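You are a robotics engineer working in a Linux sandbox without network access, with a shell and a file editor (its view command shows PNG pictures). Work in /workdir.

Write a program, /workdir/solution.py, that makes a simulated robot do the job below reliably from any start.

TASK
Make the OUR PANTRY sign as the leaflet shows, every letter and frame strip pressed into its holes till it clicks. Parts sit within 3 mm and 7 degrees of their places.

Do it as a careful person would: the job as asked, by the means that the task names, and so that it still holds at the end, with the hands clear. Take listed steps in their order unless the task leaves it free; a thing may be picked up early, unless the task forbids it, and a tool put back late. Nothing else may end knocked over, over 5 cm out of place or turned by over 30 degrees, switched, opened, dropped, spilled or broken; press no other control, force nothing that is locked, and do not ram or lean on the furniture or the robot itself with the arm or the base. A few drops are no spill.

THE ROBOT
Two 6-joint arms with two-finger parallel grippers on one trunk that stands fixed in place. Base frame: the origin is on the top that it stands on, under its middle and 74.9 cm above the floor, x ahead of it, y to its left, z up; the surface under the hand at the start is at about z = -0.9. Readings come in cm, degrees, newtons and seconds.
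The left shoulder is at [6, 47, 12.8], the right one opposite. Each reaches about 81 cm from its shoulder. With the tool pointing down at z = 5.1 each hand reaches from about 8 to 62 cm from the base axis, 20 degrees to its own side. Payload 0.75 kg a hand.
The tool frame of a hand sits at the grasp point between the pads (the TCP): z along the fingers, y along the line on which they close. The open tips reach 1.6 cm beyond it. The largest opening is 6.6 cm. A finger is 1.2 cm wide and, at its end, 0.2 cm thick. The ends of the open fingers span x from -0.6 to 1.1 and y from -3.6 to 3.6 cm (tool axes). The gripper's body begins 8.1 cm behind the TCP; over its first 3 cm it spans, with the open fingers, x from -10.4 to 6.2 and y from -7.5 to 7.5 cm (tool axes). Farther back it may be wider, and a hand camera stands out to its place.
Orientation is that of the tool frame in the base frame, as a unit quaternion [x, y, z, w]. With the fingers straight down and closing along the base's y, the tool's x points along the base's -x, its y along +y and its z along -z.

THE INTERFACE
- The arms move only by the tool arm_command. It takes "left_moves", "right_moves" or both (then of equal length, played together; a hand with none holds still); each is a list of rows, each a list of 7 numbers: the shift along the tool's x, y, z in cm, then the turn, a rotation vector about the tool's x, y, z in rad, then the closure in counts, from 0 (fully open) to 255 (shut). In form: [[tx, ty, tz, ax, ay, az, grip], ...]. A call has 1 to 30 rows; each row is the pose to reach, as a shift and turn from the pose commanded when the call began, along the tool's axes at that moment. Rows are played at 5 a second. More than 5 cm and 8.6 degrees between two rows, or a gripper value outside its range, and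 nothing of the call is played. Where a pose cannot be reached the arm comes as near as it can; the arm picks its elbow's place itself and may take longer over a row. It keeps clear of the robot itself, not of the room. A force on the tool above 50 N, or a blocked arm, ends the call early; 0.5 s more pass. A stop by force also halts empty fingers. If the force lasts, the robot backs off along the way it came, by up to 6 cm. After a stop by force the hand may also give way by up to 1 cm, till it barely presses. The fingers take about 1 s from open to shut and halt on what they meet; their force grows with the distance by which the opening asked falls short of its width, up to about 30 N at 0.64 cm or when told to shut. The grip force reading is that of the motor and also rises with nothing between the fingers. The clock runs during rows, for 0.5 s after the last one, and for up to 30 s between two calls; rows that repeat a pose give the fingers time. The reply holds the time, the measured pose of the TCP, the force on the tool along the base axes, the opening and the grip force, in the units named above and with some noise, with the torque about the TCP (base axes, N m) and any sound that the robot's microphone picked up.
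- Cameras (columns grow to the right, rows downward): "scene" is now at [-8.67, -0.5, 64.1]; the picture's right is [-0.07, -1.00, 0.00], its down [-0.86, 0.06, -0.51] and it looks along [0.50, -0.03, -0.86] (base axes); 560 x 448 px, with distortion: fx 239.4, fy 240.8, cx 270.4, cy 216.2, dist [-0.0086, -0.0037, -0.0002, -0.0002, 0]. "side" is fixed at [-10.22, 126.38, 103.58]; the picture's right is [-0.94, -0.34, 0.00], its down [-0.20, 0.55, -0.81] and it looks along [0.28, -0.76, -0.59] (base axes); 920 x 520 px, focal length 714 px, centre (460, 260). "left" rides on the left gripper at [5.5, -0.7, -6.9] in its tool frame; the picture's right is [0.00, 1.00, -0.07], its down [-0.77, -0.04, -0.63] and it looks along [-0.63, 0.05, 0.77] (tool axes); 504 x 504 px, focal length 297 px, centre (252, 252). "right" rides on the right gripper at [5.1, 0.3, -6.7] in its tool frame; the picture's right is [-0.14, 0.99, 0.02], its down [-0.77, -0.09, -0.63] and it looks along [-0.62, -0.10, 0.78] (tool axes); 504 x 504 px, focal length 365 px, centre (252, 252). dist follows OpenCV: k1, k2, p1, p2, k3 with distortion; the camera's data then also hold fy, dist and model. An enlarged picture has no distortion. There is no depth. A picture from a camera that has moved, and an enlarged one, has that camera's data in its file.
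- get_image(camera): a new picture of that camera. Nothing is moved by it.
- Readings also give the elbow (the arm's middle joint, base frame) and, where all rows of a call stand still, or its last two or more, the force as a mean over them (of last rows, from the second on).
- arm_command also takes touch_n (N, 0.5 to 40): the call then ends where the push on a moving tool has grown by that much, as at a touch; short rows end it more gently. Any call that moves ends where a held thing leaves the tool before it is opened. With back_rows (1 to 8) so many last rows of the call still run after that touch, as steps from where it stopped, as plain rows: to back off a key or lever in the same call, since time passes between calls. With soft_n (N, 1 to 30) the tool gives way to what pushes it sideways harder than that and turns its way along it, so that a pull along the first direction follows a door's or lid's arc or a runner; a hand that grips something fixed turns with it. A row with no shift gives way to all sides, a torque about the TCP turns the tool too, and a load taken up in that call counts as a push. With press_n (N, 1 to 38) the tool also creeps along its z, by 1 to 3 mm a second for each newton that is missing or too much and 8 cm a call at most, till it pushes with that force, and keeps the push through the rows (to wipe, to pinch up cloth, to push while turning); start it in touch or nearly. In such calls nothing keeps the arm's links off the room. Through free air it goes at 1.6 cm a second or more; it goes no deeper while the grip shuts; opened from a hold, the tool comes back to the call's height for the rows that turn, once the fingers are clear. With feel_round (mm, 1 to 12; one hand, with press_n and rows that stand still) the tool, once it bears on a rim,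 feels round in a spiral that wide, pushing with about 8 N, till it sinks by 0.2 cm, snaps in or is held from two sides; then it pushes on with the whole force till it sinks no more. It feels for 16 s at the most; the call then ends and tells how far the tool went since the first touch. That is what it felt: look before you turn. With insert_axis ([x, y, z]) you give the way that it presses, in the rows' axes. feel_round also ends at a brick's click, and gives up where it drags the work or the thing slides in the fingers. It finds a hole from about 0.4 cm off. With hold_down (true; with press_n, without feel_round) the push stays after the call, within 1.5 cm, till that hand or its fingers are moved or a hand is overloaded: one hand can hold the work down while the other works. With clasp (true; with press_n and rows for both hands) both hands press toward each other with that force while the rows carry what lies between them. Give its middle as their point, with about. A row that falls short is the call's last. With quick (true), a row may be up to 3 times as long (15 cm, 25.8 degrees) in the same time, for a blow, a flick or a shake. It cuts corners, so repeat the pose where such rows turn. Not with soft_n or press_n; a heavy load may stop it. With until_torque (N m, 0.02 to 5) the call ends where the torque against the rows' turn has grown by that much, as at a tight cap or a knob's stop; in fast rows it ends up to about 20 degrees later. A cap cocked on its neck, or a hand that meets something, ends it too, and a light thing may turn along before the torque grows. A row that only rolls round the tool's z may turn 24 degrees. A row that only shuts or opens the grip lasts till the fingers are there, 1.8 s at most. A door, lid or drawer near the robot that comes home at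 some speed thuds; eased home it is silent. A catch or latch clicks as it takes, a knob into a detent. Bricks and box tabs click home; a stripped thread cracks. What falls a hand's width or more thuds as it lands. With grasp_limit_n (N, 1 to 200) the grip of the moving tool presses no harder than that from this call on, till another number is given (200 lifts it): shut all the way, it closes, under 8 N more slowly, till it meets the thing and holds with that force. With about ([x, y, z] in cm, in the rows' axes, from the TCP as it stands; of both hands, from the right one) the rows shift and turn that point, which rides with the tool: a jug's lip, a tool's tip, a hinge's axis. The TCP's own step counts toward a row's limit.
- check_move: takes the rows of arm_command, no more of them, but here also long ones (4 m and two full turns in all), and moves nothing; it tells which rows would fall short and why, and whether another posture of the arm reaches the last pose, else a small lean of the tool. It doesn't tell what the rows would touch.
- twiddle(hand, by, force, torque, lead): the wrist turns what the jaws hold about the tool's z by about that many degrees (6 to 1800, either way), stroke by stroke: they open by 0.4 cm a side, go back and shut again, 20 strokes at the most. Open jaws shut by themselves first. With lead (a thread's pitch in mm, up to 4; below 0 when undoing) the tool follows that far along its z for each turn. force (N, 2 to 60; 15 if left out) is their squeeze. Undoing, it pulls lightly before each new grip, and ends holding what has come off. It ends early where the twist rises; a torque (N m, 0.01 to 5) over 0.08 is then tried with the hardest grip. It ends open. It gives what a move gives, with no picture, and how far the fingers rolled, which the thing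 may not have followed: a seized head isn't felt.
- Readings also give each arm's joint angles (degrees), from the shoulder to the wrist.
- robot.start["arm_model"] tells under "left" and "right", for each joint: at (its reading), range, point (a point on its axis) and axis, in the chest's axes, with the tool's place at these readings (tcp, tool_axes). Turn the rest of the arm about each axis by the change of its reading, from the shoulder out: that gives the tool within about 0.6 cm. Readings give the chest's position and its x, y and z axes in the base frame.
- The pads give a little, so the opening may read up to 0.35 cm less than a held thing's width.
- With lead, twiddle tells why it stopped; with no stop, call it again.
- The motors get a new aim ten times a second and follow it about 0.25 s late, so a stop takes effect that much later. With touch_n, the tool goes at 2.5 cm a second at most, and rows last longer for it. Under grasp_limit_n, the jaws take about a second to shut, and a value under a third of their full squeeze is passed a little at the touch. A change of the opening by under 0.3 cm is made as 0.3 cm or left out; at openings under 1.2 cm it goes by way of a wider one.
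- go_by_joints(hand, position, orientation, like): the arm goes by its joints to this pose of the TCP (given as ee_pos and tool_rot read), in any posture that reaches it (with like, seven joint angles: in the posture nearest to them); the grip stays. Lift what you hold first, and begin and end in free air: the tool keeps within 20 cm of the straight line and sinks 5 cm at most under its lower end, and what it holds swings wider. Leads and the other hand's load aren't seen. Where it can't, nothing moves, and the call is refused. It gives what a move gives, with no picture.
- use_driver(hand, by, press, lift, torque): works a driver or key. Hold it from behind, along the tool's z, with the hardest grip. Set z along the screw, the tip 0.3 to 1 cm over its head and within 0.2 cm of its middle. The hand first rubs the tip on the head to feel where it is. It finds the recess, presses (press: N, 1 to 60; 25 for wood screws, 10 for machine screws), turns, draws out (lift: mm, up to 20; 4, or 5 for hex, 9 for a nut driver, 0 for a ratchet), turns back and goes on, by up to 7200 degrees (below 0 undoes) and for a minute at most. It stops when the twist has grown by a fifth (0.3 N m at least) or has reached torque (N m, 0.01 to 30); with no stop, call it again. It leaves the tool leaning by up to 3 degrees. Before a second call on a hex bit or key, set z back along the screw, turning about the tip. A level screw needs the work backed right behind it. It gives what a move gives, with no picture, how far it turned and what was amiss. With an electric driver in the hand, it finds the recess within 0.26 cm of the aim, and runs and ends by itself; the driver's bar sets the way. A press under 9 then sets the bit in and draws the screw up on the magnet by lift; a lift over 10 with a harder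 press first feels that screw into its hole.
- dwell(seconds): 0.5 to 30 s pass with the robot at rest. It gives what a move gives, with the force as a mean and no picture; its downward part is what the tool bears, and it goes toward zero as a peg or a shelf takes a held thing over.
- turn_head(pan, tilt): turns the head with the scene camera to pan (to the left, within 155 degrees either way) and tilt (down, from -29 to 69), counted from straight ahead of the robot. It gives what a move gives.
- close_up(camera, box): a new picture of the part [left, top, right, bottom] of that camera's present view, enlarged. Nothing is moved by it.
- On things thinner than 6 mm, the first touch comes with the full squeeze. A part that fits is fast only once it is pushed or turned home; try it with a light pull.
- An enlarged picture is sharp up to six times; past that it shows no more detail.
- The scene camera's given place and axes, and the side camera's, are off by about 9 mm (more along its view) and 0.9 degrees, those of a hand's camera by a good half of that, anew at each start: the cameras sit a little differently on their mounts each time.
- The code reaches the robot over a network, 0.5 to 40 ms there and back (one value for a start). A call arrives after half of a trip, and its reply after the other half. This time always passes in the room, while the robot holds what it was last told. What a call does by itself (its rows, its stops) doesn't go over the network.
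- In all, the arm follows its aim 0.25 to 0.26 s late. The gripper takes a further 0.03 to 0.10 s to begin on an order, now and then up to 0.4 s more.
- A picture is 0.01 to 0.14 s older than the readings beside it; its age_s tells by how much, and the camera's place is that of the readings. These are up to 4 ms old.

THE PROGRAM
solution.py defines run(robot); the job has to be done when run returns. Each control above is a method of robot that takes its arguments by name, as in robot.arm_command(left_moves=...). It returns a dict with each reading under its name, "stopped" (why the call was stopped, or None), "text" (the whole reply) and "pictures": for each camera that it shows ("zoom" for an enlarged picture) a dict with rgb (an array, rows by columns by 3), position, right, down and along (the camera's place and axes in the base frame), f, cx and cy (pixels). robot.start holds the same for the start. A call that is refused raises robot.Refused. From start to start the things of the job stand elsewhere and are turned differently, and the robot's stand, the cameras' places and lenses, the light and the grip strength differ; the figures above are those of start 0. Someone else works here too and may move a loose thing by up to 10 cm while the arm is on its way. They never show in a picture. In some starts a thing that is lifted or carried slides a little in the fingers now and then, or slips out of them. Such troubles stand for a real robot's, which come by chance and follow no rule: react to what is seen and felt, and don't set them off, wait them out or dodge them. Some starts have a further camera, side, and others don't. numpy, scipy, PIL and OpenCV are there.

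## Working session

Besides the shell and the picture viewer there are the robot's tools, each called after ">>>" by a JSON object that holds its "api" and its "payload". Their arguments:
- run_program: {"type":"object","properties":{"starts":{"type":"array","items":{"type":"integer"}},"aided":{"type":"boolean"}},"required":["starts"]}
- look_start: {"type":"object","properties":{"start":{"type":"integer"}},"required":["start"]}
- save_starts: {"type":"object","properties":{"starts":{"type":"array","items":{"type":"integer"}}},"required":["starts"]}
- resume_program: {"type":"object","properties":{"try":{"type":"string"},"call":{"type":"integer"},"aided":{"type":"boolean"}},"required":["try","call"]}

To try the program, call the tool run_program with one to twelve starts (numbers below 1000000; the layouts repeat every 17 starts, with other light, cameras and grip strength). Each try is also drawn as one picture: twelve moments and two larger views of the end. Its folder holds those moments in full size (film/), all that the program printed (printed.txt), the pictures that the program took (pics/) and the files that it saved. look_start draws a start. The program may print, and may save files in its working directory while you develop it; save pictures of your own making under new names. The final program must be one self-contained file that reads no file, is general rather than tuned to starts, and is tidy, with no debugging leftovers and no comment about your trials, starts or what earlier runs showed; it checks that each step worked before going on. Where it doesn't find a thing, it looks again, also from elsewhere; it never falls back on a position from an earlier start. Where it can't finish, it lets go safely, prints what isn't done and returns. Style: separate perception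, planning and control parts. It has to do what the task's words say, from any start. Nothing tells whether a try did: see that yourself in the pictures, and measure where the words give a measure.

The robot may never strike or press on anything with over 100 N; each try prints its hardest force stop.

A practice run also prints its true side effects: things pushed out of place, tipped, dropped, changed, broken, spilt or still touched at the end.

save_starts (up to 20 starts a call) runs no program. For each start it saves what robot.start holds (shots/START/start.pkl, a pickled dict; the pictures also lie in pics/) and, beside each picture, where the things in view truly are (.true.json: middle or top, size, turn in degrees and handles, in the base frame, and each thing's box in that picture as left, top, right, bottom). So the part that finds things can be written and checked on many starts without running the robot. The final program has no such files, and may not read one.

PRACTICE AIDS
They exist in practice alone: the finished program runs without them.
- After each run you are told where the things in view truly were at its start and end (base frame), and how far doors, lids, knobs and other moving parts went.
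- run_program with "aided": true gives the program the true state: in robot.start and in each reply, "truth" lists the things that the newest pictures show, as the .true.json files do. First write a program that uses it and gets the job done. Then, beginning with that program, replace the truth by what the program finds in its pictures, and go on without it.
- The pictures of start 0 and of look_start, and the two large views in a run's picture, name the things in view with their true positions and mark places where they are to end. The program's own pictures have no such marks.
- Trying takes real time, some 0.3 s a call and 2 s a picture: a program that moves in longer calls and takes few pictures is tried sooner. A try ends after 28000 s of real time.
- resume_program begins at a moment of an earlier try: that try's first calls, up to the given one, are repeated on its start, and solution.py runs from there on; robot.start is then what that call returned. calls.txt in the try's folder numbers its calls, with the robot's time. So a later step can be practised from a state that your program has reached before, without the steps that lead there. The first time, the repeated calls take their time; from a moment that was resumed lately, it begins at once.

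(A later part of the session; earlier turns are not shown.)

```bash
cd /workdir; cat src/30_views.py src/31_parts.py
```

```text
# ======================================================================================
# Perception
# ======================================================================================

class View:
    """An undistorted picture with its camera's pose, the doubt (slack) about that pose,
    and a mask of where the robot is in the way."""

    def __init__(self, picture, pose, slack=0.04):
        self.rgb = np.asarray(picture['rgb'], np.float32)
        self.grey = cv2.GaussianBlur(self.rgb @ np.float32([0.25, 0.5, 0.25]), (0, 0), 0.7)
        self.f, self.centre = picture['f'], np.array([picture['cx'], picture['cy']]) - 0.5
        self.pose, self.stated, self.slack = pose, stated_pose(picture), slack
        self.covered = np.zeros(self.grey.shape, np.uint8)

    @property
    def eye(self):
        return self.pose[:3, 3]

    def project(self, points, camera=None):
        camera = self.pose if camera is None else camera
        local = (points - camera[:3, 3]) @ camera[:3, :3]
        return local[..., :2] / np.maximum(local[..., 2:], 0.05) * self.f + self.centre

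    def on_plane(self, pixels, z, camera=None):
        camera = self.pose if camera is None else camera
        rays = at_height((pixels - self.centre) / self.f, 1) @ camera[:3, :3].T
        return camera[:3, 3] + rays * (z - camera[2, 3]) / np.minimum(rays[..., 2:], -1e-3)

    def pixels_per_cm(self, points):
        return self.f / np.maximum((points - self.eye) @ self.pose[:3, 2], 1.0)

    def cover(self, points):
        """Marks the convex body with these corners as being in the way."""
        ahead = points[(points - self.eye) @ self.pose[:3, 2] > 0.3]
        if len(ahead) > 2:
            cv2.fillConvexPoly(self.covered, cv2.convexHull(np.int32(self.project(ahead).round())), 1)

    def cover_balls(self, balls):
        surface = unit(grid(*[(-1.0, 0.0, 1.0)] * 3))
        for ball in balls:
            self.cover(ball[:3] + surface * (1.1 * ball[3] + 0.3))

    def by_paleness(self):
        """The same view, in which what is white or grey counts as light and what is wood-coloured as dark."""
        view = copy.copy(self)
        red, _, blue = cv2.split(cv2.GaussianBlur(self.rgb, (0, 0), 1.0))
        view.grey = 200 * (blue + 5) / (red + 10)
        return view

    def shows(self, pixels, border=3):
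        inside = np.all((pixels > border) & (pixels < np.array(self.grey.shape[::-1]) - 1 - border), axis=-1)
        return inside & (sample(self.covered, pixels) == 0)


def finger_hulls(gap, margin):
    """Corners of the two fingers in the tool frame, grown by the margin except at their pads."""
    growth = margin * np.array([(1, 1, 1), (1, -0.3, 1), (-1, -0.3, 1), (-1, 1, 1)])
    return on_fingers(np.vstack([finger_section(0) + growth, finger_section(7.5) * (1.3, 1.3, 1)
                                 + growth - [(0, 0, 0), (0, 0.5, 0), (0, 0.5, 0), (0, 0, 0)]]), gap)


def find_spots(view):
    """Middles of the small dark ellipses on a light ground."""
    grey = view.grey
    ground = cv2.morphologyEx(grey, cv2.MORPH_CLOSE, np.ones((51, 51), np.uint8))
    count, labels, stats, middles = cv2.connectedComponentsWithStats(np.uint8(grey < 0.58 * ground), connectivity=4)
    turns = np.arange(32) * np.pi / 16
    rays, spots = np.arange(32), []
    for label in range(1, count):
        x, y, width, height, area = stats[label]
        if area < 5 or max(width, height) > 60 or not view.shows(middles[label], max(width, height) / 2 + 3):
            continue
        rows, columns = np.nonzero(labels[y:y + height, x:x + width] == label)
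        spread, axes = np.linalg.eigh(np.cov(columns, rows, bias=True) + np.eye(2) / 12)
        radii = 2 * np.sqrt(spread)
        if area < 0.8 * np.pi * radii.prod() or radii[1] > 3.5 * radii[0]:
            continue
        rim = np.column_stack([np.cos(turns), np.sin(turns)]) @ (axes * radii) @ axes.T
        reach = rim + 3 * unit(rim)
        profiles = sample(grey, middles[label] + reach[:, None] * np.linspace(0, 1, 24)[:, None])
        light = np.median(profiles[:, -1])
        level = (light + profiles.min(axis=1)) / 2
        step = np.argmax(profiles > level[:, None], axis=1)
        if np.mean((profiles[:, -1] > 0.65 * light) & (step > 0)) < 0.9 or profiles.min() > 0.55 * light:
            continue
        inner, outer = profiles[rays, step - 1], profiles[rays, step]
        crossing = (step - 1 + (level - inner) / (outer - inner + 1e-6)) / 23
        outline = (middles[label] + reach * crossing[:, None])[step > 0]
        spots.append(cv2.fitEllipse(np.float32(outline))[0])
    return np.reshape(spots, (-1, 2))


@dataclass
class SignSight:
    """A camera's pose in the frame of the nominal sign, with its covariance and the holes that gave it."""
    camera: np.ndarray
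    covariance: np.ndarray
    count: int


def hole_pairings(points, holes, count=6):
    """The likeliest ways to lay the points (complex numbers) onto the pattern of holes."""
    tree = cKDTree(np.column_stack([holes.real, holes.imag]))
    first, second = np.nonzero(~np.eye(len(holes), dtype=bool))
    pairs = [(i, j) for i, j in itertools.combinations(range(len(points)), 2) if 5 < abs(points[i] - points[j]) < 16]
    found = []
    for i, j in pairs[::len(pairs) // 40 + 1]:
        factors = (holes[second] - holes[first]) / (points[j] - points[i])
        keep = abs(abs(factors) - 1) < 0.2
        laid = (points - points[i]) * factors[keep, None] + holes[first[keep], None]
        misses, nearest = tree.query(np.stack([laid.real, laid.imag], axis=-1))
        merit = np.exp(-(misses / 0.35) ** 2).sum(axis=1)
        if len(merit):
            found.append((merit.max(), misses[merit.argmax()], nearest[merit.argmax()]))
    return [entry[1:] for entry in sorted(found, key=lambda entry: -entry[0])[:count]]


def sight_sign(view, z, scale, holes=SIGN_HOLES, least=10):
    """Recognises the sign by its pattern of holes, wherever it lies near the height z."""
    spots, best = find_spots(view), None
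    if len(spots) < least:
        return None
    flat = view.on_plane(spots, z) / scale
    tree = cKDTree(holes)
    lens = np.array([[view.f, 0, view.centre[0]], [0, view.f, view.centre[1]], [0, 0, 1]])
    for misses, nearest in hole_pairings(flat[:, 0] + 1j * flat[:, 1], holes[:, 0] + 1j * holes[:, 1]):
        for tolerance in (0.5, 0.5, 0.3, 0.15, 0.1):
            used = misses < tolerance
            if len(set(nearest[used])) < 6:
                break
            matched, pixels = holes[nearest[used]], spots[used]
            _, turn, shift = cv2.solvePnP(matched, pixels, lens, None, flags=cv2.SOLVEPNP_SQPNP)
            camera = inv(from_vector(np.r_[shift.ravel(), turn.ravel()]))
            misses, nearest = tree.query(view.on_plane(spots, 0, camera))
        else:
            level = angle_between(camera[2, :3], view.pose[2, :3]) < 12 * DEG
            if level and len(matched) >= least and (best is None or len(matched) > len(best[1])):
                best = camera, matched, pixels
    if best is None:
        return None
    camera, matched, pixels = best
    fit = least_squares(lambda x: (view.project(matched, camera @ from_vector(x)) - pixels).ravel() / 0.15,
                        np.zeros(6), loss='soft_l1')
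    return SignSight(camera @ from_vector(fit.x), inv(fit.jac.T @ fit.jac), len(matched))


def steepest_rise(grey, pixels, normals, reach):
    """How far along each normal the picture brightens most, within the reach in pixels."""
    steps = np.arange(-reach, reach + 0.1, 0.5)
    slopes = np.gradient(sample(grey, pixels[:, None] + steps[:, None] * normals[:, None]), axis=1)
    best, rows = slopes[:, 1:-1].argmax(axis=1) + 1, np.arange(len(pixels))
    before, peak, after = (slopes[rows, best + k] for k in (-1, 0, 1))
    return steps[best] + np.clip(0.25 * (before - after) / (before - 2 * peak + after - 1e-9), -0.5, 0.5)


def find_finger_ends(views, gap, mount):
    """The ends of the two open fingers in the frame of the hand's camera, from pictures taken with it."""
    view = views[0]
    grey = np.log(np.mean([each.grey for each in views], axis=0) + 60)
    end = finger_section(0)
    lines = [(finger_section(2.5)[0], end[0], 14), (end[1], end[2], 8), (end[2], finger_section(3.5)[2], 14)]
    points = np.vstack([np.linspace(a, b, count + 2)[1:-1] for a, b, count in lines])
    ahead = points + np.vstack([np.tile(0.001 * (b - a), (count, 1)) for a, b, count in lines])
    sides = np.repeat([-1, 1], len(points))[:, None]
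    points, ahead = np.vstack(on_fingers(points, gap)), np.vstack(on_fingers(ahead, gap))
    normals = unit(view.project(ahead, mount) - view.project(points, mount))[:, ::-1] * (-1, 1) * sides
    shifts = grid(np.arange(-1.2, 1.21, 0.08), np.arange(-1.2, 1.21, 0.08), np.arange(-2.1, 2.11, 0.15))
    pixels = view.project(transform(inv(mount), points) - shifts[:, None], np.eye(4))
    soft = cv2.GaussianBlur(grey, (0, 0), 2)
    contrast = np.minimum(sample(soft, pixels + 2 * normals) - sample(soft, pixels - 2 * normals), 0.6)
    change = np.r_[shifts[contrast.sum(axis=1).argmax()], 0, 0, 0]
    for reach in (6, 3, 2):
        pixels = view.project(points, mount @ from_vector(change))
        edges = pixels + normals * steepest_rise(np.exp(grey), pixels, normals, reach)[:, None]

        def misfit(x):
            return np.r_[((view.project(points, mount @ from_vector(x)) - edges) * normals).sum(axis=1) / 0.3,
                         x / ARM_ERROR_SPREAD[10:]]
        change = least_squares(misfit, change, loss='soft_l1', x_scale='jac').x
    return transform(inv(mount @ from_vector(change)), on_fingers(FINGER_END, gap))


def whitened(sight, camera, scale, slack):
    """How far a camera's pose over the sign is from what it saw, in standard deviations."""
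    miss = to_vector(inv(sight.camera) @ make_pose(camera[:3, :3], camera[:3, 3] / scale))
    covariance = sight.covariance + np.diag(np.repeat([slack, slack / 20], 3) ** 2)
    return np.linalg.solve(np.linalg.cholesky(covariance), miss)


def calibrate(sign, scene_camera, scene_sights, arms):
    """Solves for the sign's pose and scale, the scene camera's pose and the errors of the arms.

    Each arm comes as (kinematics, [(joints, sight), ...], finger ends as its camera sees them);
    the kinematics are corrected in place."""
    spread = np.r_[10, 10, 3, 1, 0.1, 1, 1, 2, [DEG] * 3, np.tile(ARM_ERROR_SPREAD, len(arms))]

    def unpack(x):
        x = x * spread
        for (kinematics, _, _), errors in zip(arms, x[11:].reshape(len(arms), len(ARM_ERROR_SPREAD))):
            kinematics.set_errors(errors)
        return nudged(sign, np.r_[x[:3], 0, 0, x[3]]), 1 + x[4], scene_camera @ from_vector(x[5:11])

    def misfit(x):
        pose, scale, camera = unpack(x)
        to_sign = inv(pose)
        terms = [x] + [whitened(sight, to_sign @ camera, scale, 0.005) for sight in scene_sights]
        for kinematics, sights, finger_ends in arms:
            terms += [whitened(sight, to_sign @ kinematics.tool_pose(q) @ kinematics.mount, scale, 0.025)
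                      for q, sight in sights]
            terms.append((transform(kinematics.mount, finger_ends) - on_fingers(FINGER_END, FULL_GAP)).ravel() / 0.03)
        return np.concatenate(terms)

    fit = least_squares(misfit, np.zeros(len(spread)), max_nfev=8)
    fit = least_squares(misfit, fit.x, loss='soft_l1', f_scale=2.0, max_nfev=8)
    return (*unpack(fit.x), np.sqrt(np.mean(fit.fun[len(spread):] ** 2)))


def find_edges(view, edges, reach):
    """For each edge point: how far along its direction the picture shows the edge, and whether it is clear."""
    pixels, pixel = view.project(edges.points), 1 / view.pixels_per_cm(edges.points)
    way = view.project(edges.points + edges.lighter * pixel[:, None]) - pixels

    def grey(steps):
        return sample(view.grey, pixels[:, None] + steps[..., None] * way[:, None])

    shares = np.linspace(-1, 1, 33)
    steps = np.maximum(reach / pixel, 2)[:, None] * shares
    best = ((grey(steps + 1) - grey(steps - 1)) * (1 - 0.3 * shares ** 2)).argmax(axis=1)
    step = steps[np.arange(len(best)), best]
    profile = grey(step[:, None] + np.arange(-2, 3))
    before, peak, after = (profile[:, 2:] - profile[:, :3]).T
    step = step + np.clip(0.5 * (before - after) / np.minimum(before - 2 * peak + after, -1e-6), -1, 1)
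    clear = (peak > 3 + np.where(edges.outline, 0.1, 0.03) * profile[:, 3]) & (abs(shares[best]) < 1)
    return step * pixel, clear


def shown_edges(view, part, others):
    edges = part.edges_from(view.eye, others)
    return edges[view.shows(view.project(edges.points), 5) & ((edges.points - view.eye) @ view.pose[:3, 2] > 1)]


def support(part, views, others=()):
    """The share of the part's outline that the pictures bear out."""
    hits = []
    for view in views:
        edges = shown_edges(view, part, others)
        edges = edges[edges.outline]
        offsets, clear = find_edges(view, edges, 0.2)
        hits += list(clear & (abs(offsets) < 0.05 + 0.6 / view.pixels_per_cm(edges.points) + view.slack))
    return sum(hits) / max(len(hits), 20)


def fit_part(guess, spread, views, others=(), frame=None, reach=0.45):
    """Lays a part's edges onto those in the pictures. The spread tells how far it may lie from the guess:
    in cm along and in degrees about the axes of the frame, or else the base axes at its middle."""
    frame = make_pose(position=guess.middle) if frame is None else frame
    spread = np.r_[spread[:3], np.radians(spread[3:]), np.repeat([view.slack for view in views], 3)]
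    state = np.zeros(len(spread))

    def moved(slip=0.0):
        return replace(guess, pose=shifted(frame @ from_vector(state) @ inv(frame) @ guess.pose, slip))

    for reach in np.geomspace(reach, 0.08, 5 + 2 * (reach > 0.6)):
        rows, misses, noises = [], [], []
        for index, view in enumerate(views):
            slip = slice(6 + 3 * index, 9 + 3 * index)
            edges = shown_edges(view, moved(state[slip]), others)
            offsets, clear = find_edges(view, edges, reach)
            edges = edges[clear]
            local = edges.placed(inv(frame))
            block = np.zeros((len(edges.points), len(state)))
            block[:, :3], block[:, 3:6] = local.lighter, np.cross(local.points - state[:3], local.lighter)
            block[:, slip] = edges.lighter
            rows.append(block * spread)
            misses.append(offsets[clear] + block @ state)
            noises.append(np.hypot(0.4 / view.pixels_per_cm(edges.points), 0.03))
        rows, misses, noises = np.vstack(rows), np.concatenate(misses), np.concatenate(noises)
        for tolerance in reach * np.array([1, 0.5, 0.3, 0.2]):
            left_over = (misses - rows @ (state / spread)) / np.maximum(tolerance, noises)
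            weighted = rows.T / ((1 + left_over ** 2) * noises ** 2)
            state = spread * np.linalg.solve(weighted @ rows + np.eye(len(state)), weighted @ misses)
    part = moved()
    part.score = support(part, views, others)
    return part


def best_fit(guesses, spread, views, others=(), enough=0.9, **options):
    """The best of the fits from several guesses; it ends early with one that is good enough."""
    fits = []
    for guess in guesses:
        fits.append(fit_part(guess, spread, views, others, **options))
        if fits[-1].score >= enough:
            break
    return max(fits, key=lambda fit: fit.score + 0.03 * (fit is fits[0]))


class Patch:
    """A picture's gradients, laid flat on a level square round a centre, in which to look for outlines."""

    CELL = 0.25

    def __init__(self, view, centre, reach, body_radius):
        self.view, self.centre = view, centre
        self.reach, self.radius = int(reach / self.CELL), int(body_radius / self.CELL) + 8
        cells = np.arange(-2 * (self.reach + self.radius), 2 * (self.reach + self.radius) + 1) * self.CELL / 2
        pixels = view.project(centre + at_height(grid(cells, cells), 0)).reshape(len(cells), len(cells), 2)
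        flat = cv2.GaussianBlur(np.log(sample(view.grey, pixels) + 15), (0, 0), 1.7)
        slopes = np.stack(np.gradient(flat), axis=-1)[::2, ::2] * view.shows(pixels[::2, ::2])[..., None]
        self.slopes = np.float32(slopes / (norm(slopes, axis=-1, keepdims=True) + 0.04))

    def matches(self, part):
        """How well the part's outline fits at each shift from its pose."""
        eye = self.view.eye
        edges = part.edges_from(eye)
        edges = edges[edges.outline]
        flat = eye + (edges.points - eye) * (self.centre[2] - eye[2]) / (edges.points[:, 2:] - eye[2])
        cells = np.clip(np.int32(np.round((flat - self.centre)[:, :2] / self.CELL)) + self.radius, 0, 2 * self.radius)
        (top, left), (bottom, right) = cells.min(axis=0), cells.max(axis=0) + 1
        template = np.zeros((bottom - top, right - left, 2), np.float32)
        np.add.at(template, tuple((cells - (top, left)).T), unit(edges.lighter[:, :2]) / len(cells))
        window = self.slopes[top:bottom + 2 * self.reach, left:right + 2 * self.reach]
        return cv2.matchTemplate(window, template, cv2.TM_CCORR)

    def candidates(self, shape, poses, least):
        """Places for the shape, which is tried in each of the poses; the best come first."""
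        poses = [shifted(pose, at_height(self.centre - transform(pose, shape.middle), 0)) for pose in poses]
        scores = np.array([self.matches(Part(shape, pose)) for pose in poses])
        best = scores.max(axis=0)
        peaks = np.argwhere((best >= cv2.dilate(best, np.ones((9, 9), np.uint8))) & (best > least))
        for row, column in sorted(peaks, key=lambda peak: -best[tuple(peak)]):
            shift = at_height((np.array([row, column]) - self.reach) * self.CELL, 0)
            yield Part(shape, shifted(poses[scores[:, row, column].argmax()], shift), best[row, column], self.view)


def find_body(view, shape, pose, reach, turn):
    """Looks for a large level body within a reach and a turn (degrees) of a pose."""
    poses = [pose @ make_pose(rot_z(angle * DEG)) for angle in np.arange(-turn, turn, 1.5)]
    candidates = Patch(view, pose[:3, 3], reach, norm(shape.half_size)).candidates(shape, poses, 0.1)
    return best_fit([*itertools.islice(candidates, 6), Part(shape, pose)], (1, 1, 0.01, 0.01, 0.01, 3), [view])


def find_leaflet(view, sign, table):
    view = view.by_paleness()
    view.covered = view.covered.copy()
    view.cover(transform(sign.pose, grid((-1, 1), (-1, 1), (-1, 0)) * np.r_[sign.shape.half_size + 0.3, 1.5]))
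    found = [find_body(view, Leaflet(), make_pose(position=(x, 0, table)), 18, 35) for x in (43, 57)]
    return max(found, key=lambda leaflet: leaflet.score)


def has_its_colour(part):
    """Whether the part is much darker than its ground, and grey if a letter or red-brown if a strip."""
    edges = shown_edges(part.view, part, ())
    edges = edges[edges.outline]
    inner, outer = (np.median(sample(part.view.rgb, part.view.project(edges.points + step * edges.lighter)), axis=0)
                    for step in (-0.35, 0.25))
    red, green, blue = (inner + 3) / (outer + 3)
    part.colour = np.round([red, green, blue], 2)  # DEBUG
    return green < 0.78 and (red < 1.12 * green if part.shape.is_letter else red > 1.02 * green)


def overlap(part, other):
    """Whether the two parts claim the same piece of the picture."""
    reach = np.linspace(-0.9, 0.9, 9)
    inner = at_height(grid(reach, reach) * part.shape.half_size, part.shape.height / 2)
    inner = transform(part.pose, inner[part.shape.outline_distance(inner) < -0.1])
    return np.mean(other.hides(inner + 5 * unit(inner - part.view.eye), part.view.eye, 0.1)) > 0.5


def lying_poses(shape, bench, any_way):
    """How a part may lie, at every turn: pegged into its holder, or else in any way on the table."""
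    lies = [shifted(rest, UP * bench.table) for rest, margin in shape.rests if margin > 6.5 * DEG]
    lies = lies if any_way and shape.is_letter else [make_pose(position=UP * bench.holder_top)]
    turns = np.arange(0, 2 * np.pi if shape.is_letter else np.pi, min(0.5 / norm(shape.half_size), 10 * DEG))
    return [make_pose(rot_z(turn)) @ lie for lie in lies for turn in turns]


def take_stock(bench, tiles, found=(), any_way=False):
    """Adds to the parts found those that the sign still lacks. A tile is a view, a centre and a reach."""
    found, seated = list(found), bench.seated
    least = 0.55 if any_way else 0.72
    for kinds in (['long strip'], ['short strip'], LETTER_OUTLINES):
        lacking = Counter(slot[0] for slot in bench.open_slots) - Counter(part.shape.kind for part in found)
        candidates = []
        for shape in (bench.shapes[kind] for kind in kinds if lacking[kind]):
            poses, rough = lying_poses(shape, bench, any_way), []
            for view, centre, reach in tiles:
                patch = Patch(view, at_height(centre, bench.holder_top), reach, norm(shape.half_size))
                free = (part for part in patch.candidates(shape, poses, 0.25 if any_way else 0.33)
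                        if not any(overlap(part, other) for other in found + seated))
                rough += itertools.islice(free, 5)
            rough = sorted(rough, key=lambda part: -part.score)[:10]
            candidates += [fit_part(part, (1, 1, 0.1, 3, 3, 8), [part.view], found + seated) for part in rough]
        for part in sorted(candidates, key=lambda part: -part.score):
            if part.score > least and has_its_colour(part) and not any(overlap(part, o) for o in found + seated):
                if lacking[part.shape.kind]:
                    lacking[part.shape.kind] -= 1
                    found.append(part)
                else: print('   spare', part.shape.kind, part.middle, part.score, part.colour)  # DEBUG
    return found


def at_heights(part, heights):
    """The part moved along the line of sight on which it was found, with its middle at each height."""
    ray = part.middle - part.view.eye if part.view else UP
    return [replace(part, pose=shifted(part.pose, ray * (height - part.middle[2]) / ray[2])) for height in heights]


def rolled(part, angle):
    middle = make_pose(position=part.shape.middle)
    return replace(part, pose=part.pose @ middle @ make_pose(rot_x(angle)) @ inv(middle))


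def peg_evidence(part, views):
    """How strongly the places of a strip's pegs stand out from what lies to either side of them."""
    along, evidence = part.pose[:3, 0], [0.0]
    for view, peg in itertools.product(views, part.shape.pegs):
        points = transform(part.pose, peg + grid((-0.2, 0, 0.2), (-0.15, 0.15), (-0.3, -0.45, -0.6)))
        points = points[~part.hides(points, view.eye) & view.shows(view.project(points), 12)]
        if len(points) > 8:
            before, on, after = (np.log(sample(view.rgb, view.project(points + along * step)) + 15)
                                 for step in (-1, 0, 1))
            evidence.append(np.minimum(norm(on - before, axis=1), norm(on - after, axis=1)).mean())
    return np.mean(sorted(evidence)[-3:])


def pose_from_sides(part, views, bench):
    """How a part lies, from the picture in which it was found and pictures from other sides."""
    views = views + [part.view] * (part.view is not None)
    others = [other for other in bench.loose + bench.seated if other is not part]
    pegged = bench.holder_top + part.shape.height / 2
    guesses = at_heights(part, [part.middle[2], *(pegged + np.array([0, -0.7, -1.4, 0.7, 1.4, 2.1]))])
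    seen = best_fit(guesses, (1, 1, 1, 12, 12, 12), views, others, reach=0.45 if part.shape.is_letter else 0.8)
    if not part.shape.is_letter:
        turned = [rolled(seen, k * np.pi / 2) for k in range(4)]
        print('   pegs', [(round(each.pose[2, 2], 2), round(peg_evidence(each, views), 2)) for each in turned])  # DEBUG
        seen = max(turned, key=lambda each: 0.13 if each.pose[2, 2] > 0.7 else peg_evidence(each, views))
        seen = fit_part(seen, (1, 1, 1, 12, 12, 12), views, others)
    print('   sides', part.shape.kind, round(seen.score, 2), seen.middle - UP * pegged, seen.pose[2, :3])  # DEBUG
    axis = abs(seen.pose[2, :3]).argmax()
    if abs(seen.pose[2, axis]) > np.cos(4 * DEG) and (part.shape.is_letter or abs(seen.pose[2, 0]) < 1.2 * DEG):
        level = turn_onto(seen.pose[:3, axis] * seen.pose[2, axis], UP) @ seen.pose[:3, :3]
        middle = at_height(seen.middle, pegged) if axis == 2 and abs(seen.middle[2] - pegged) < 0.3 else seen.middle
        seen.pose = make_pose(level, middle - level @ part.shape.middle)
    return seen


def between_fingers(pose, hold):
    """A held part's pose in the tool frame, centred and squared by the pads."""
    ends = make_pose(position=FINGER_END)
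    offset = to_vector(inv(ends) @ pose @ hold.tool @ ends) * (1, 0, 1, 1, 1, 0)
    return ends @ from_vector(offset) @ inv(ends) @ inv(hold.tool)


def pose_in_hand(load, hold, tool, views):
    """The held part, with its pose in the tool frame as the pictures show it; it may have slid."""
    ends = tool @ make_pose(position=FINGER_END)
    guess = inv(ends) @ tool @ between_fingers(load.pose, hold)
    slides = [np.zeros(6), *(side * step for step in np.diag([0.5, 0, 0.4, 0, 0.15, 0])[::2] for side in (1, -1))]
    seen = best_fit([Part(load.shape, ends @ from_vector(slide) @ guess) for slide in slides],
                    (0.3, 0.03, 0.12, 2, 4, 2), views, enough=0.75, frame=ends)
    return replace(seen, pose=inv(tool) @ seen.pose)


class Eyes:
    """Takes the pictures, and marks in each where the arms are in the way."""

    def __init__(self, link, kinematics):
        self.link, self.kinematics = link, kinematics
        self.overview = None

    def turn_head(self, pan, tilt):
        self.link.call('turn_head', pan=pan, tilt=tilt)
        self.link.call('dwell', seconds=0.5)
        picture = self.link.call('get_image', camera='scene')['pictures']['scene']
        self.overview = View(picture, stated_pose(picture))

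    def scene(self, point, width):
        """An enlarged picture from the head that shows so wide a field round a point."""
        size = np.array(self.overview.grey.shape[::-1])
        half = size * min(width * self.overview.pixels_per_cm(point) / size[0], 1) / 2
        centre = np.clip(self.overview.project(point), half, size - half)
        box = [int(value) for value in (*(centre - half), *(centre + half))]
        view = View(self.link.call('close_up', camera='scene', box=box)['pictures']['zoom'], self.overview.pose, 0.06)
        for hand in HANDS:
            self._cover_arm(view, hand)
        return view

    def hand(self, hand):
        """A picture from a hand's camera, and the joint readings at which it was taken."""
        kinematics = self.kinematics[hand]
        picture = self.link.call('get_image', camera=hand)['pictures'][hand]
        q = kinematics.inverse(stated_pose(picture) @ inv(kinematics.stated_mount))
        view = View(picture, kinematics.tool_pose(q) @ kinematics.mount, 0.02)
        self._cover_fingers(view, hand, q, 0.12)
        self._cover_arm(view, other_hand(hand))
        return view, q

    def _cover_fingers(self, view, hand, q, margin):
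        for hull in finger_hulls(self.link.readings[hand + '_finger_gap'] + 0.1, margin):
            view.cover(transform(self.kinematics[hand].tool_pose(q), hull))

    def _cover_arm(self, view, hand):
        q = self.kinematics[hand].joints_in(self.link.readings)
        self._cover_fingers(view, hand, q, 0.3)
        view.cover_balls(self.kinematics[hand].balls(q, self.link.readings[hand + '_finger_gap']))
```

```bash
cd /workdir; cat src/40_planning.py
```

```text
# ======================================================================================
# Planning
# ======================================================================================

HOVER = 3.6  # a part this far over its seat clears all others with its pegs
HANDOVER_COST, SET_DOWN_COST = 8.0, 6.0


@dataclass(eq=False)
class Hold:
    """A hand's grip on a part: the tool's pose in the part's frame and the width between the fingers."""
    hand: str
    tool: np.ndarray
    width: float
    cost: float


def grips_of(shape):
    """Middle, closing direction, width and cost of each grip, and the direction from which the fingers come."""
    if shape.is_letter:
        return [(np.array([x, y, 0]) * shape.scale + shape.middle, rot_z(turn * DEG)[:, 0], width * shape.scale,
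                 cost, side * UP) for x, y, turn, width, cost in LETTER_GRIPS[shape.kind] for side in (1, -1)]
    return [(shape.middle + (x, 0, 0), rot_x(k * np.pi / 2)[:, 1], (2 * shape.half_size[1], shape.height)[k % 2],
             x ** 2 * shape.half_size[0] / 120, rot_x(k * np.pi / 2)[:, 2])
            for x in (0, -2, 2, -4, 4) for k in range(4)]


def holds_of(shape):
    """Each grip with either hand, either way round, leaning about the closing direction."""
    holds = []
    for (middle, closing, width, cost, above), way, lean in itertools.product(
            grips_of(shape), (1, -1), np.arange(-45, 46, 15) * DEG):
        rotation = np.column_stack([np.cross(above, way * closing), way * closing, -above]) @ rot_y(lean)
        thickness = shape.height if abs(above[2]) > 0.5 else 2 * shape.half_size[1]
        depth = thickness / 2 - 0.38 - 0.4 * abs(np.sin(lean))
        tool = make_pose(rotation, middle - above * depth) @ make_pose(position=-FINGER_END)
        if shape.distance(transform(tool, finger_points(width + 0.3))).min() > 0.04:
            holds += [Hold(hand, tool, width, cost + (lean / (30 * DEG)) ** 2) for hand in HANDS]
    return holds


def finger_points(gap):
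    """Points on the lower part of both fingers, in the tool frame."""
    sections = np.array([finger_section(back) for back in (0, 0.5, 1.0, 1.6, 2.4)])
    halfway = (sections + np.roll(sections, 1, axis=1)) / 2
    return np.vstack(on_fingers(np.vstack([*sections, *halfway]), gap))


@dataclass
class Route:
    """How a part gets to its slot: the hold to begin with, where that takes the part, and the hold after it."""
    cost: float
    hold: Hold
    target: np.ndarray
    action: str  # 'insert', 'hand over' or 'set down'
    next_hold: Hold = None


class Planner:
    def __init__(self, bench, kinematics):
        self.bench, self.kinematics = bench, kinematics
        self.holds = {shape: holds_of(shape) for shape in bench.shapes.values()}
        self._handovers = {}

    # ----- room -----

    def room(self, balls):
        """The least gap between the balls and the leaflet or the robot's trunk."""
        points = balls[:, :3]
        gaps = [distance_to_segment(points, np.array(a), np.array(b)) - radius for a, b, radius in TRUNK]
        return (np.min([*gaps, self.bench.leaflet.distance(points)], axis=0) - balls[:, 3]).min()

    def arm_room(self, hand, q, gap=FULL_GAP):
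        balls = self.kinematics[hand].balls(q, gap)
        return min(self.room(balls), (balls[:, 2] - balls[:, 3]).min() - self.bench.table + 1.0)

    def finger_play(self, hold, part, others):
        """How far each finger may open beside the part without meeting its neighbours; 0 if it does not fit."""
        near = [other for other in others if other.distance((part.pose @ hold.tool)[:3, 3]) < 6]
        for play in (0.6, 0.45, 0.3, 0.2):
            points = transform(part.pose @ hold.tool, finger_points(hold.width + 2 * play))
            if min(other.distance(points).min() for other in [part, *near]) > 0.45 * play:
                return play
        return 0.0

    def hold_cost(self, hold, part, others=None):
        """How awkward the hold is on a part that lies among the others, or is in the air if there are none."""
        tool, kinematics = part.pose @ hold.tool, self.kinematics[hold.hand]
        if tool[2, 2] > (-0.5 if others is None else -0.64):
            return np.inf
        q = kinematics.joints_for(tool)
        if q is None or abs(q[5]) > 168 * DEG:
            return np.inf
        outward = at_height(unit(tool[:2, 3] - kinematics.shoulder[:2]) * 0.5, HOVER + 1)
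        if kinematics.joints_for(shifted(tool, outward)) is None:
            return np.inf
        room = self.arm_room(hold.hand, q, hold.width + 1)
        play = 0.6 if others is None else self.finger_play(hold, part, others)
        if room < -0.3 or play == 0:
            return np.inf
        return 4 * (0.6 - play) + max(2.5 - room, 0) ** 2 + max(55 - q[2] / DEG, 0) / 25 + 0.1 * abs(q[5])

    def hold_costs(self, shape, pose, others=None):
        return np.array([self.hold_cost(hold, Part(shape, pose), others) for hold in self.holds[shape]])

    # ----- routes -----

    def _handover_stations(self, shape):
        """Poses of a strip in the air, with the cost of each hold that comes from its arm's own side."""
        holds = self.holds[shape]
        sides = np.array([self.kinematics[hold.hand].side for hold in holds])
        approaches = np.array([hold.tool[:3, 2] for hold in holds])
        for turn, roll in grid(np.arange(0, 360, 90), np.arange(0, 360, 45)) * DEG:
            pose = make_pose(rot_z(turn) @ rot_x(roll), (27, 0, self.bench.table + 9)) @ make_pose(position=-shape.middle)
            yield pose, np.where(approaches @ pose[1, :3] * sides < -0.2, self.hold_costs(shape, pose), np.inf)

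    def _bare_spots(self, count=4):
        """Spots on the table or the sign with room for a letter, those best within reach of both arms first."""
        bench = self.bench
        spots = at_height(grid(np.arange(12, 46), np.arange(-16, 17)), bench.sign.pose[2, 3])
        local = transform(inv(bench.sign.pose), spots)
        beyond_rim = (abs(local[:, :2]) - bench.sign.shape.half_size).max(axis=1)
        on_sign = (beyond_rim < -3.3) & (cKDTree(SIGN_HOLES * bench.scale).query(local)[0] > 3.5)
        free = on_sign | (beyond_rim > 4.5)
        for part in bench.loose + bench.seated:
            free &= part.distance(spots) > 4.2
        for mark in bench.holder_marks:
            free &= on_sign | (mark.distance(spots) > 7)
        spots[~on_sign, 2] = bench.table
        chosen = []
        for spot in sorted(spots[free], key=lambda spot: max(norm(spot - k.shoulder) for k in self.kinematics.values())):
            if all(norm(spot - other) > 6 for other in chosen) and self.room(np.array([[*spot, 0]])) > 11:
                chosen.append(spot)
        return chosen[:count]

    def _set_down_stations(self, shape, on_edge):
        """Steady poses of a letter on the bare spots, with the cost of each hold."""
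        others = self.bench.loose + self.bench.seated
        for spot, (rest, margin), turn in itertools.product(self._bare_spots(), shape.rests, range(0, 360, 45)):
            if margin > 12 * DEG and rest[2, 2] > (-0.5 if on_edge else 0.92):
                pose = make_pose(rot_z(turn * DEG), spot) @ rest
                yield pose, self.hold_costs(shape, pose, others) + 10 * (1 - rest[2, 2])

    def _handover_costs(self, shape):
        """For each two holds, the cost of having both on the part at once."""
        holds = self.holds[shape]
        balls = np.array([hand_balls(hold.tool, hold.width + 2) for hold in holds])
        gaps = np.array([ball_gap(each, balls) for each in balls])
        places = np.array([transform(hold.tool, FINGER_END)[0] for hold in holds])
        hands = np.array([hold.hand for hold in holds])
        fits = (gaps > 2.0) & (abs(places[:, None] - places) > 3.5) & (hands[:, None] != hands)
        return np.where(fits, HANDOVER_COST + np.maximum(4 - gaps, 0), np.inf)

    def route(self, part, slot, hold=None):
        """The cheapest way of a part into its slot, with up to two changes of hold; None if there is none.
        A hold is given if the part is in a hand already."""
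        shape, holds = part.shape, self.holds[part.shape]
        others = [other for other in self.bench.loose + self.bench.seated if other is not part]
        own = np.array([each.cost for each in holds])
        start = self.hold_costs(shape, part.pose, others) if hold is None else np.where(
            [each is hold for each in holds], 0.0, np.inf)
        goals = self.bench.goals(slot)
        finish = np.array([self.hold_costs(shape, goal, others) for goal in goals]) + own
        turning = np.array([norm(difference(goal, part.pose)[3:]) for goal in goals]) * shape.half_size[0] / 20
        direct = start + finish + turning[:, None]
        goal, first = np.unravel_index(direct.argmin(), direct.shape)
        routes = [Route(direct.min(), holds[first], goals[goal], 'insert')]
        if direct.min() > SET_DOWN_COST + 1:
            routes += self._indirect_routes(part, start + own, finish.min(axis=0), own)
        return min((route for route in routes if np.isfinite(route.cost)), key=lambda route: route.cost, default=None)

    def _indirect_routes(self, part, start, remaining, own):
        shape, holds = part.shape, self.holds[part.shape]
        if shape.is_letter:
            action, change = 'set down', np.full((len(holds), len(holds)), SET_DOWN_COST)
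            stations = list(self._set_down_stations(shape, on_edge=part.pose[2, 2] < 0.5))
        else:
            if shape not in self._handovers:
                self._handovers[shape] = self._handover_costs(shape), list(self._handover_stations(shape))
            action, (change, stations) = 'hand over', self._handovers[shape]
        for _ in range(2):
            after_change = remaining
            for pose, costs in stations:
                onward = change + costs + after_change
                total = costs + onward.min(axis=1)
                first = (start + total).argmin()
                yield Route(start[first] + total[first], holds[first], pose, action, holds[onward[first].argmin()])
                remaining = np.minimum(remaining, total + own)

    def choose(self, slot):
        """The loose part for a slot, with its route; of two like parts, the one that suits both slots best."""
        parts = [part for part in self.bench.loose if part.shape.kind == slot[0]]
        twins = [other for other in self.bench.open_slots if other[0] == slot[0] and other != slot]
        options = []
        for part in parts:
            route = self.route(part, slot)
            later = [self.route(other, twin) for other in parts if other is not part for twin in twins]
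            if route:
                options.append((route.cost + sum(each.cost if each else 100 for each in later), part, route))
        if not options:
            raise Setback(f'no hand can bring a {slot[0]} to its place' if parts else f'no {slot[0]} is in sight')
        return min(options, key=lambda option: option[0])[1:]

    # ----- paths -----

    def path(self, hand, start, end, load=None):
        """Joint readings from one posture to another, clear of the leaflet and the trunk.
        The load is a part with its pose in the tool frame."""
        kinematics = self.kinematics[hand]
        carried = on_fingers(FINGER_END, FULL_GAP) if load is None else transform(load.pose, np.vstack(
            [load.shape.corners * (share, 1, 1) for share in (1, 0.66, 0.33, 0)]))

        def room(q):
            points = transform(kinematics.tool_pose(q), carried)
            return min(self.arm_room(hand, q), self.room(np.column_stack([points, np.zeros(len(points))])))

        shares = np.linspace(0, 1, 21)
        wanted = np.minimum(np.minimum(room(start) + 6 * shares, room(end) + 6 * shares[::-1]) - 0.2, 2.0)
        bulges = sorted(grid((0, -4, 4, -9, 9), (0, 8 * kinematics.side), (0, 5, 12)), key=norm)
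        options = []
        for bulge, timing in itertools.product(bulges, (0, 1, -1)):
            way = self._way(kinematics, start, end, shares, carried, bulge, timing)
            if way is not None:
                options.append((min(room(q) - least for q, least in zip(way, wanted)), way))
                if options[-1][0] >= 0:
                    return way
        spare, way = max(options, key=lambda option: option[0], default=(-np.inf, None))
        if spare < -1.2:
            raise Setback(f'no free path for the {hand} hand')
        return way

    @staticmethod
    def _way(kinematics, start, end, shares, carried, bulge, timing):
        """The tool turns as if the joints moved evenly, while what it carries keeps to a level, bulged line."""
        def anchor(tool):
            points = transform(tool, carried)
            return at_height(points.mean(axis=0), points[:, 2].min())

        first, last = anchor(kinematics.tool_pose(start)), anchor(kinematics.tool_pose(end))
        way = [start]
        for share in shares[1:-1]:
            even = start + (share + timing * share * (1 - share)) * (end - start)
            tool = kinematics.tool_pose(even)
            shift = first + share * (last - first) + np.sin(np.pi * share) * bulge - anchor(tool)
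            reached = (kinematics.joints_for(shifted(tool, shift * (part, part, 1))) for part in (1, 0.7, 0.35, 0))
            way.append(next((q for q in reached if q is not None), None))
            if way[-1] is None or abs(way[-1] - way[-2]).max() > 45 * DEG:
                return None
        return np.array(way + [end])

    # ----- looking and pressing -----

    def viewpoint(self, hand, point, direction, distance):
        """Joints with which the hand's camera sees a point from a direction, clear of its fingers; or None."""
        kinematics, options = self.kinematics[hand], []
        for turn, lean in grid(np.arange(0, 360, 30), (0, 12, 24)) * DEG:
            sight = rot_y(-lean)[:, 2]
            upright = rot_z(turn) @ DOWN
            rotation = turn_onto(upright @ sight, -direction) @ upright
            tool = make_pose(rotation, point + distance * direction - rotation @ kinematics.mount[:3, 3])
            q = kinematics.joints_for(tool)
            if q is not None and abs(q[5]) < 160 * DEG and self.arm_room(hand, q) > 2.5:
                options.append((3 * rotation[2, 2] + 0.2 * abs(q[5]) - 2 * lean, q))
        return min(options, key=lambda option: option[0], default=(0, None))[1]

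    def calibration_postures(self, hand, view, count):
        """Widely differing postures in which the hand's camera (the view, in the tool frame) sees most holes."""
        kinematics, sign = self.kinematics[hand], self.bench.sign.pose
        holes, random, postures = transform(sign, SIGN_HOLES * self.bench.scale), np.random.default_rng(1), []
        for _ in range(2500):
            place = np.array([random.uniform(18, 42), 0, self.bench.table + random.uniform(9, 19)])
            place[1] = random.uniform(*sorted((sign[1, 3] - 10 * kinematics.side, 28 * kinematics.side)))
            aim = sign[:3, 3] + random.normal(0, 5, 3) - place
            tool = make_pose(rot_z(np.arctan2(aim[1], aim[0])) @ DOWN @ rot_y(random.uniform(-22, 22) * DEG)
                             @ rot_x(random.uniform(-18, 18) * DEG), place)
            q = kinematics.joints_for(tool)
            if q is None or q[2] < 38 * DEG or q[4] > 115 * DEG or abs(q[5]) > 160 * DEG:
                continue
            seen = transform(inv(tool), holes)
            seen = view.shows(view.project(seen), 25) & (norm(seen - view.eye, axis=1) < 38)
            if seen.sum() >= 16 and self.arm_room(hand, q) > 5:
                postures.append(q)
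        if len(postures) < count:
            raise Setback(f'the {hand} camera cannot get a view of the sign')
        scaled = np.array(postures) / np.std(postures, axis=0)
        chosen = [norm(scaled - scaled.mean(axis=0), axis=1).argmin()]
        while len(chosen) < count:
            chosen.append(np.min([norm(scaled - scaled[k], axis=1) for k in chosen], axis=0).argmax())
        return sorted((postures[k] for k in chosen), key=lambda q: q[5])


def press_site(shape, rotation, point):
    """The pose (in the part's frame) and the opening at which both finger ends bear on the part's face,
    as evenly as may be round a point."""
    ends = finger_section(0)[1:3] * (1, 0, 1) @ rotation.T
    end = ends.mean(axis=0) if abs(rotation[2, 0]) < 0.1 else ends[ends[:, 2].argmin()]
    steps = np.arange(-2, 2.01, 0.1)
    options = grid(steps, steps, np.r_[0, np.arange(1.3, 4, 0.2)])
    middles, half_gaps = at_height(point[:2] + options[:, :2], shape.height), options[:, 2:] / 2 * rotation[:, 1]
    inside = np.min([-shape.outline_distance(middles + side * half_gaps) for side in (-1, 1)], axis=0)
    best = (norm(options[:, :2], axis=1) + 0.05 * options[:, 2] + 8 * np.maximum(0.45 - inside, 0)).argmin()
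    return make_pose(rotation, middles[best] - end), options[best, 2]
```

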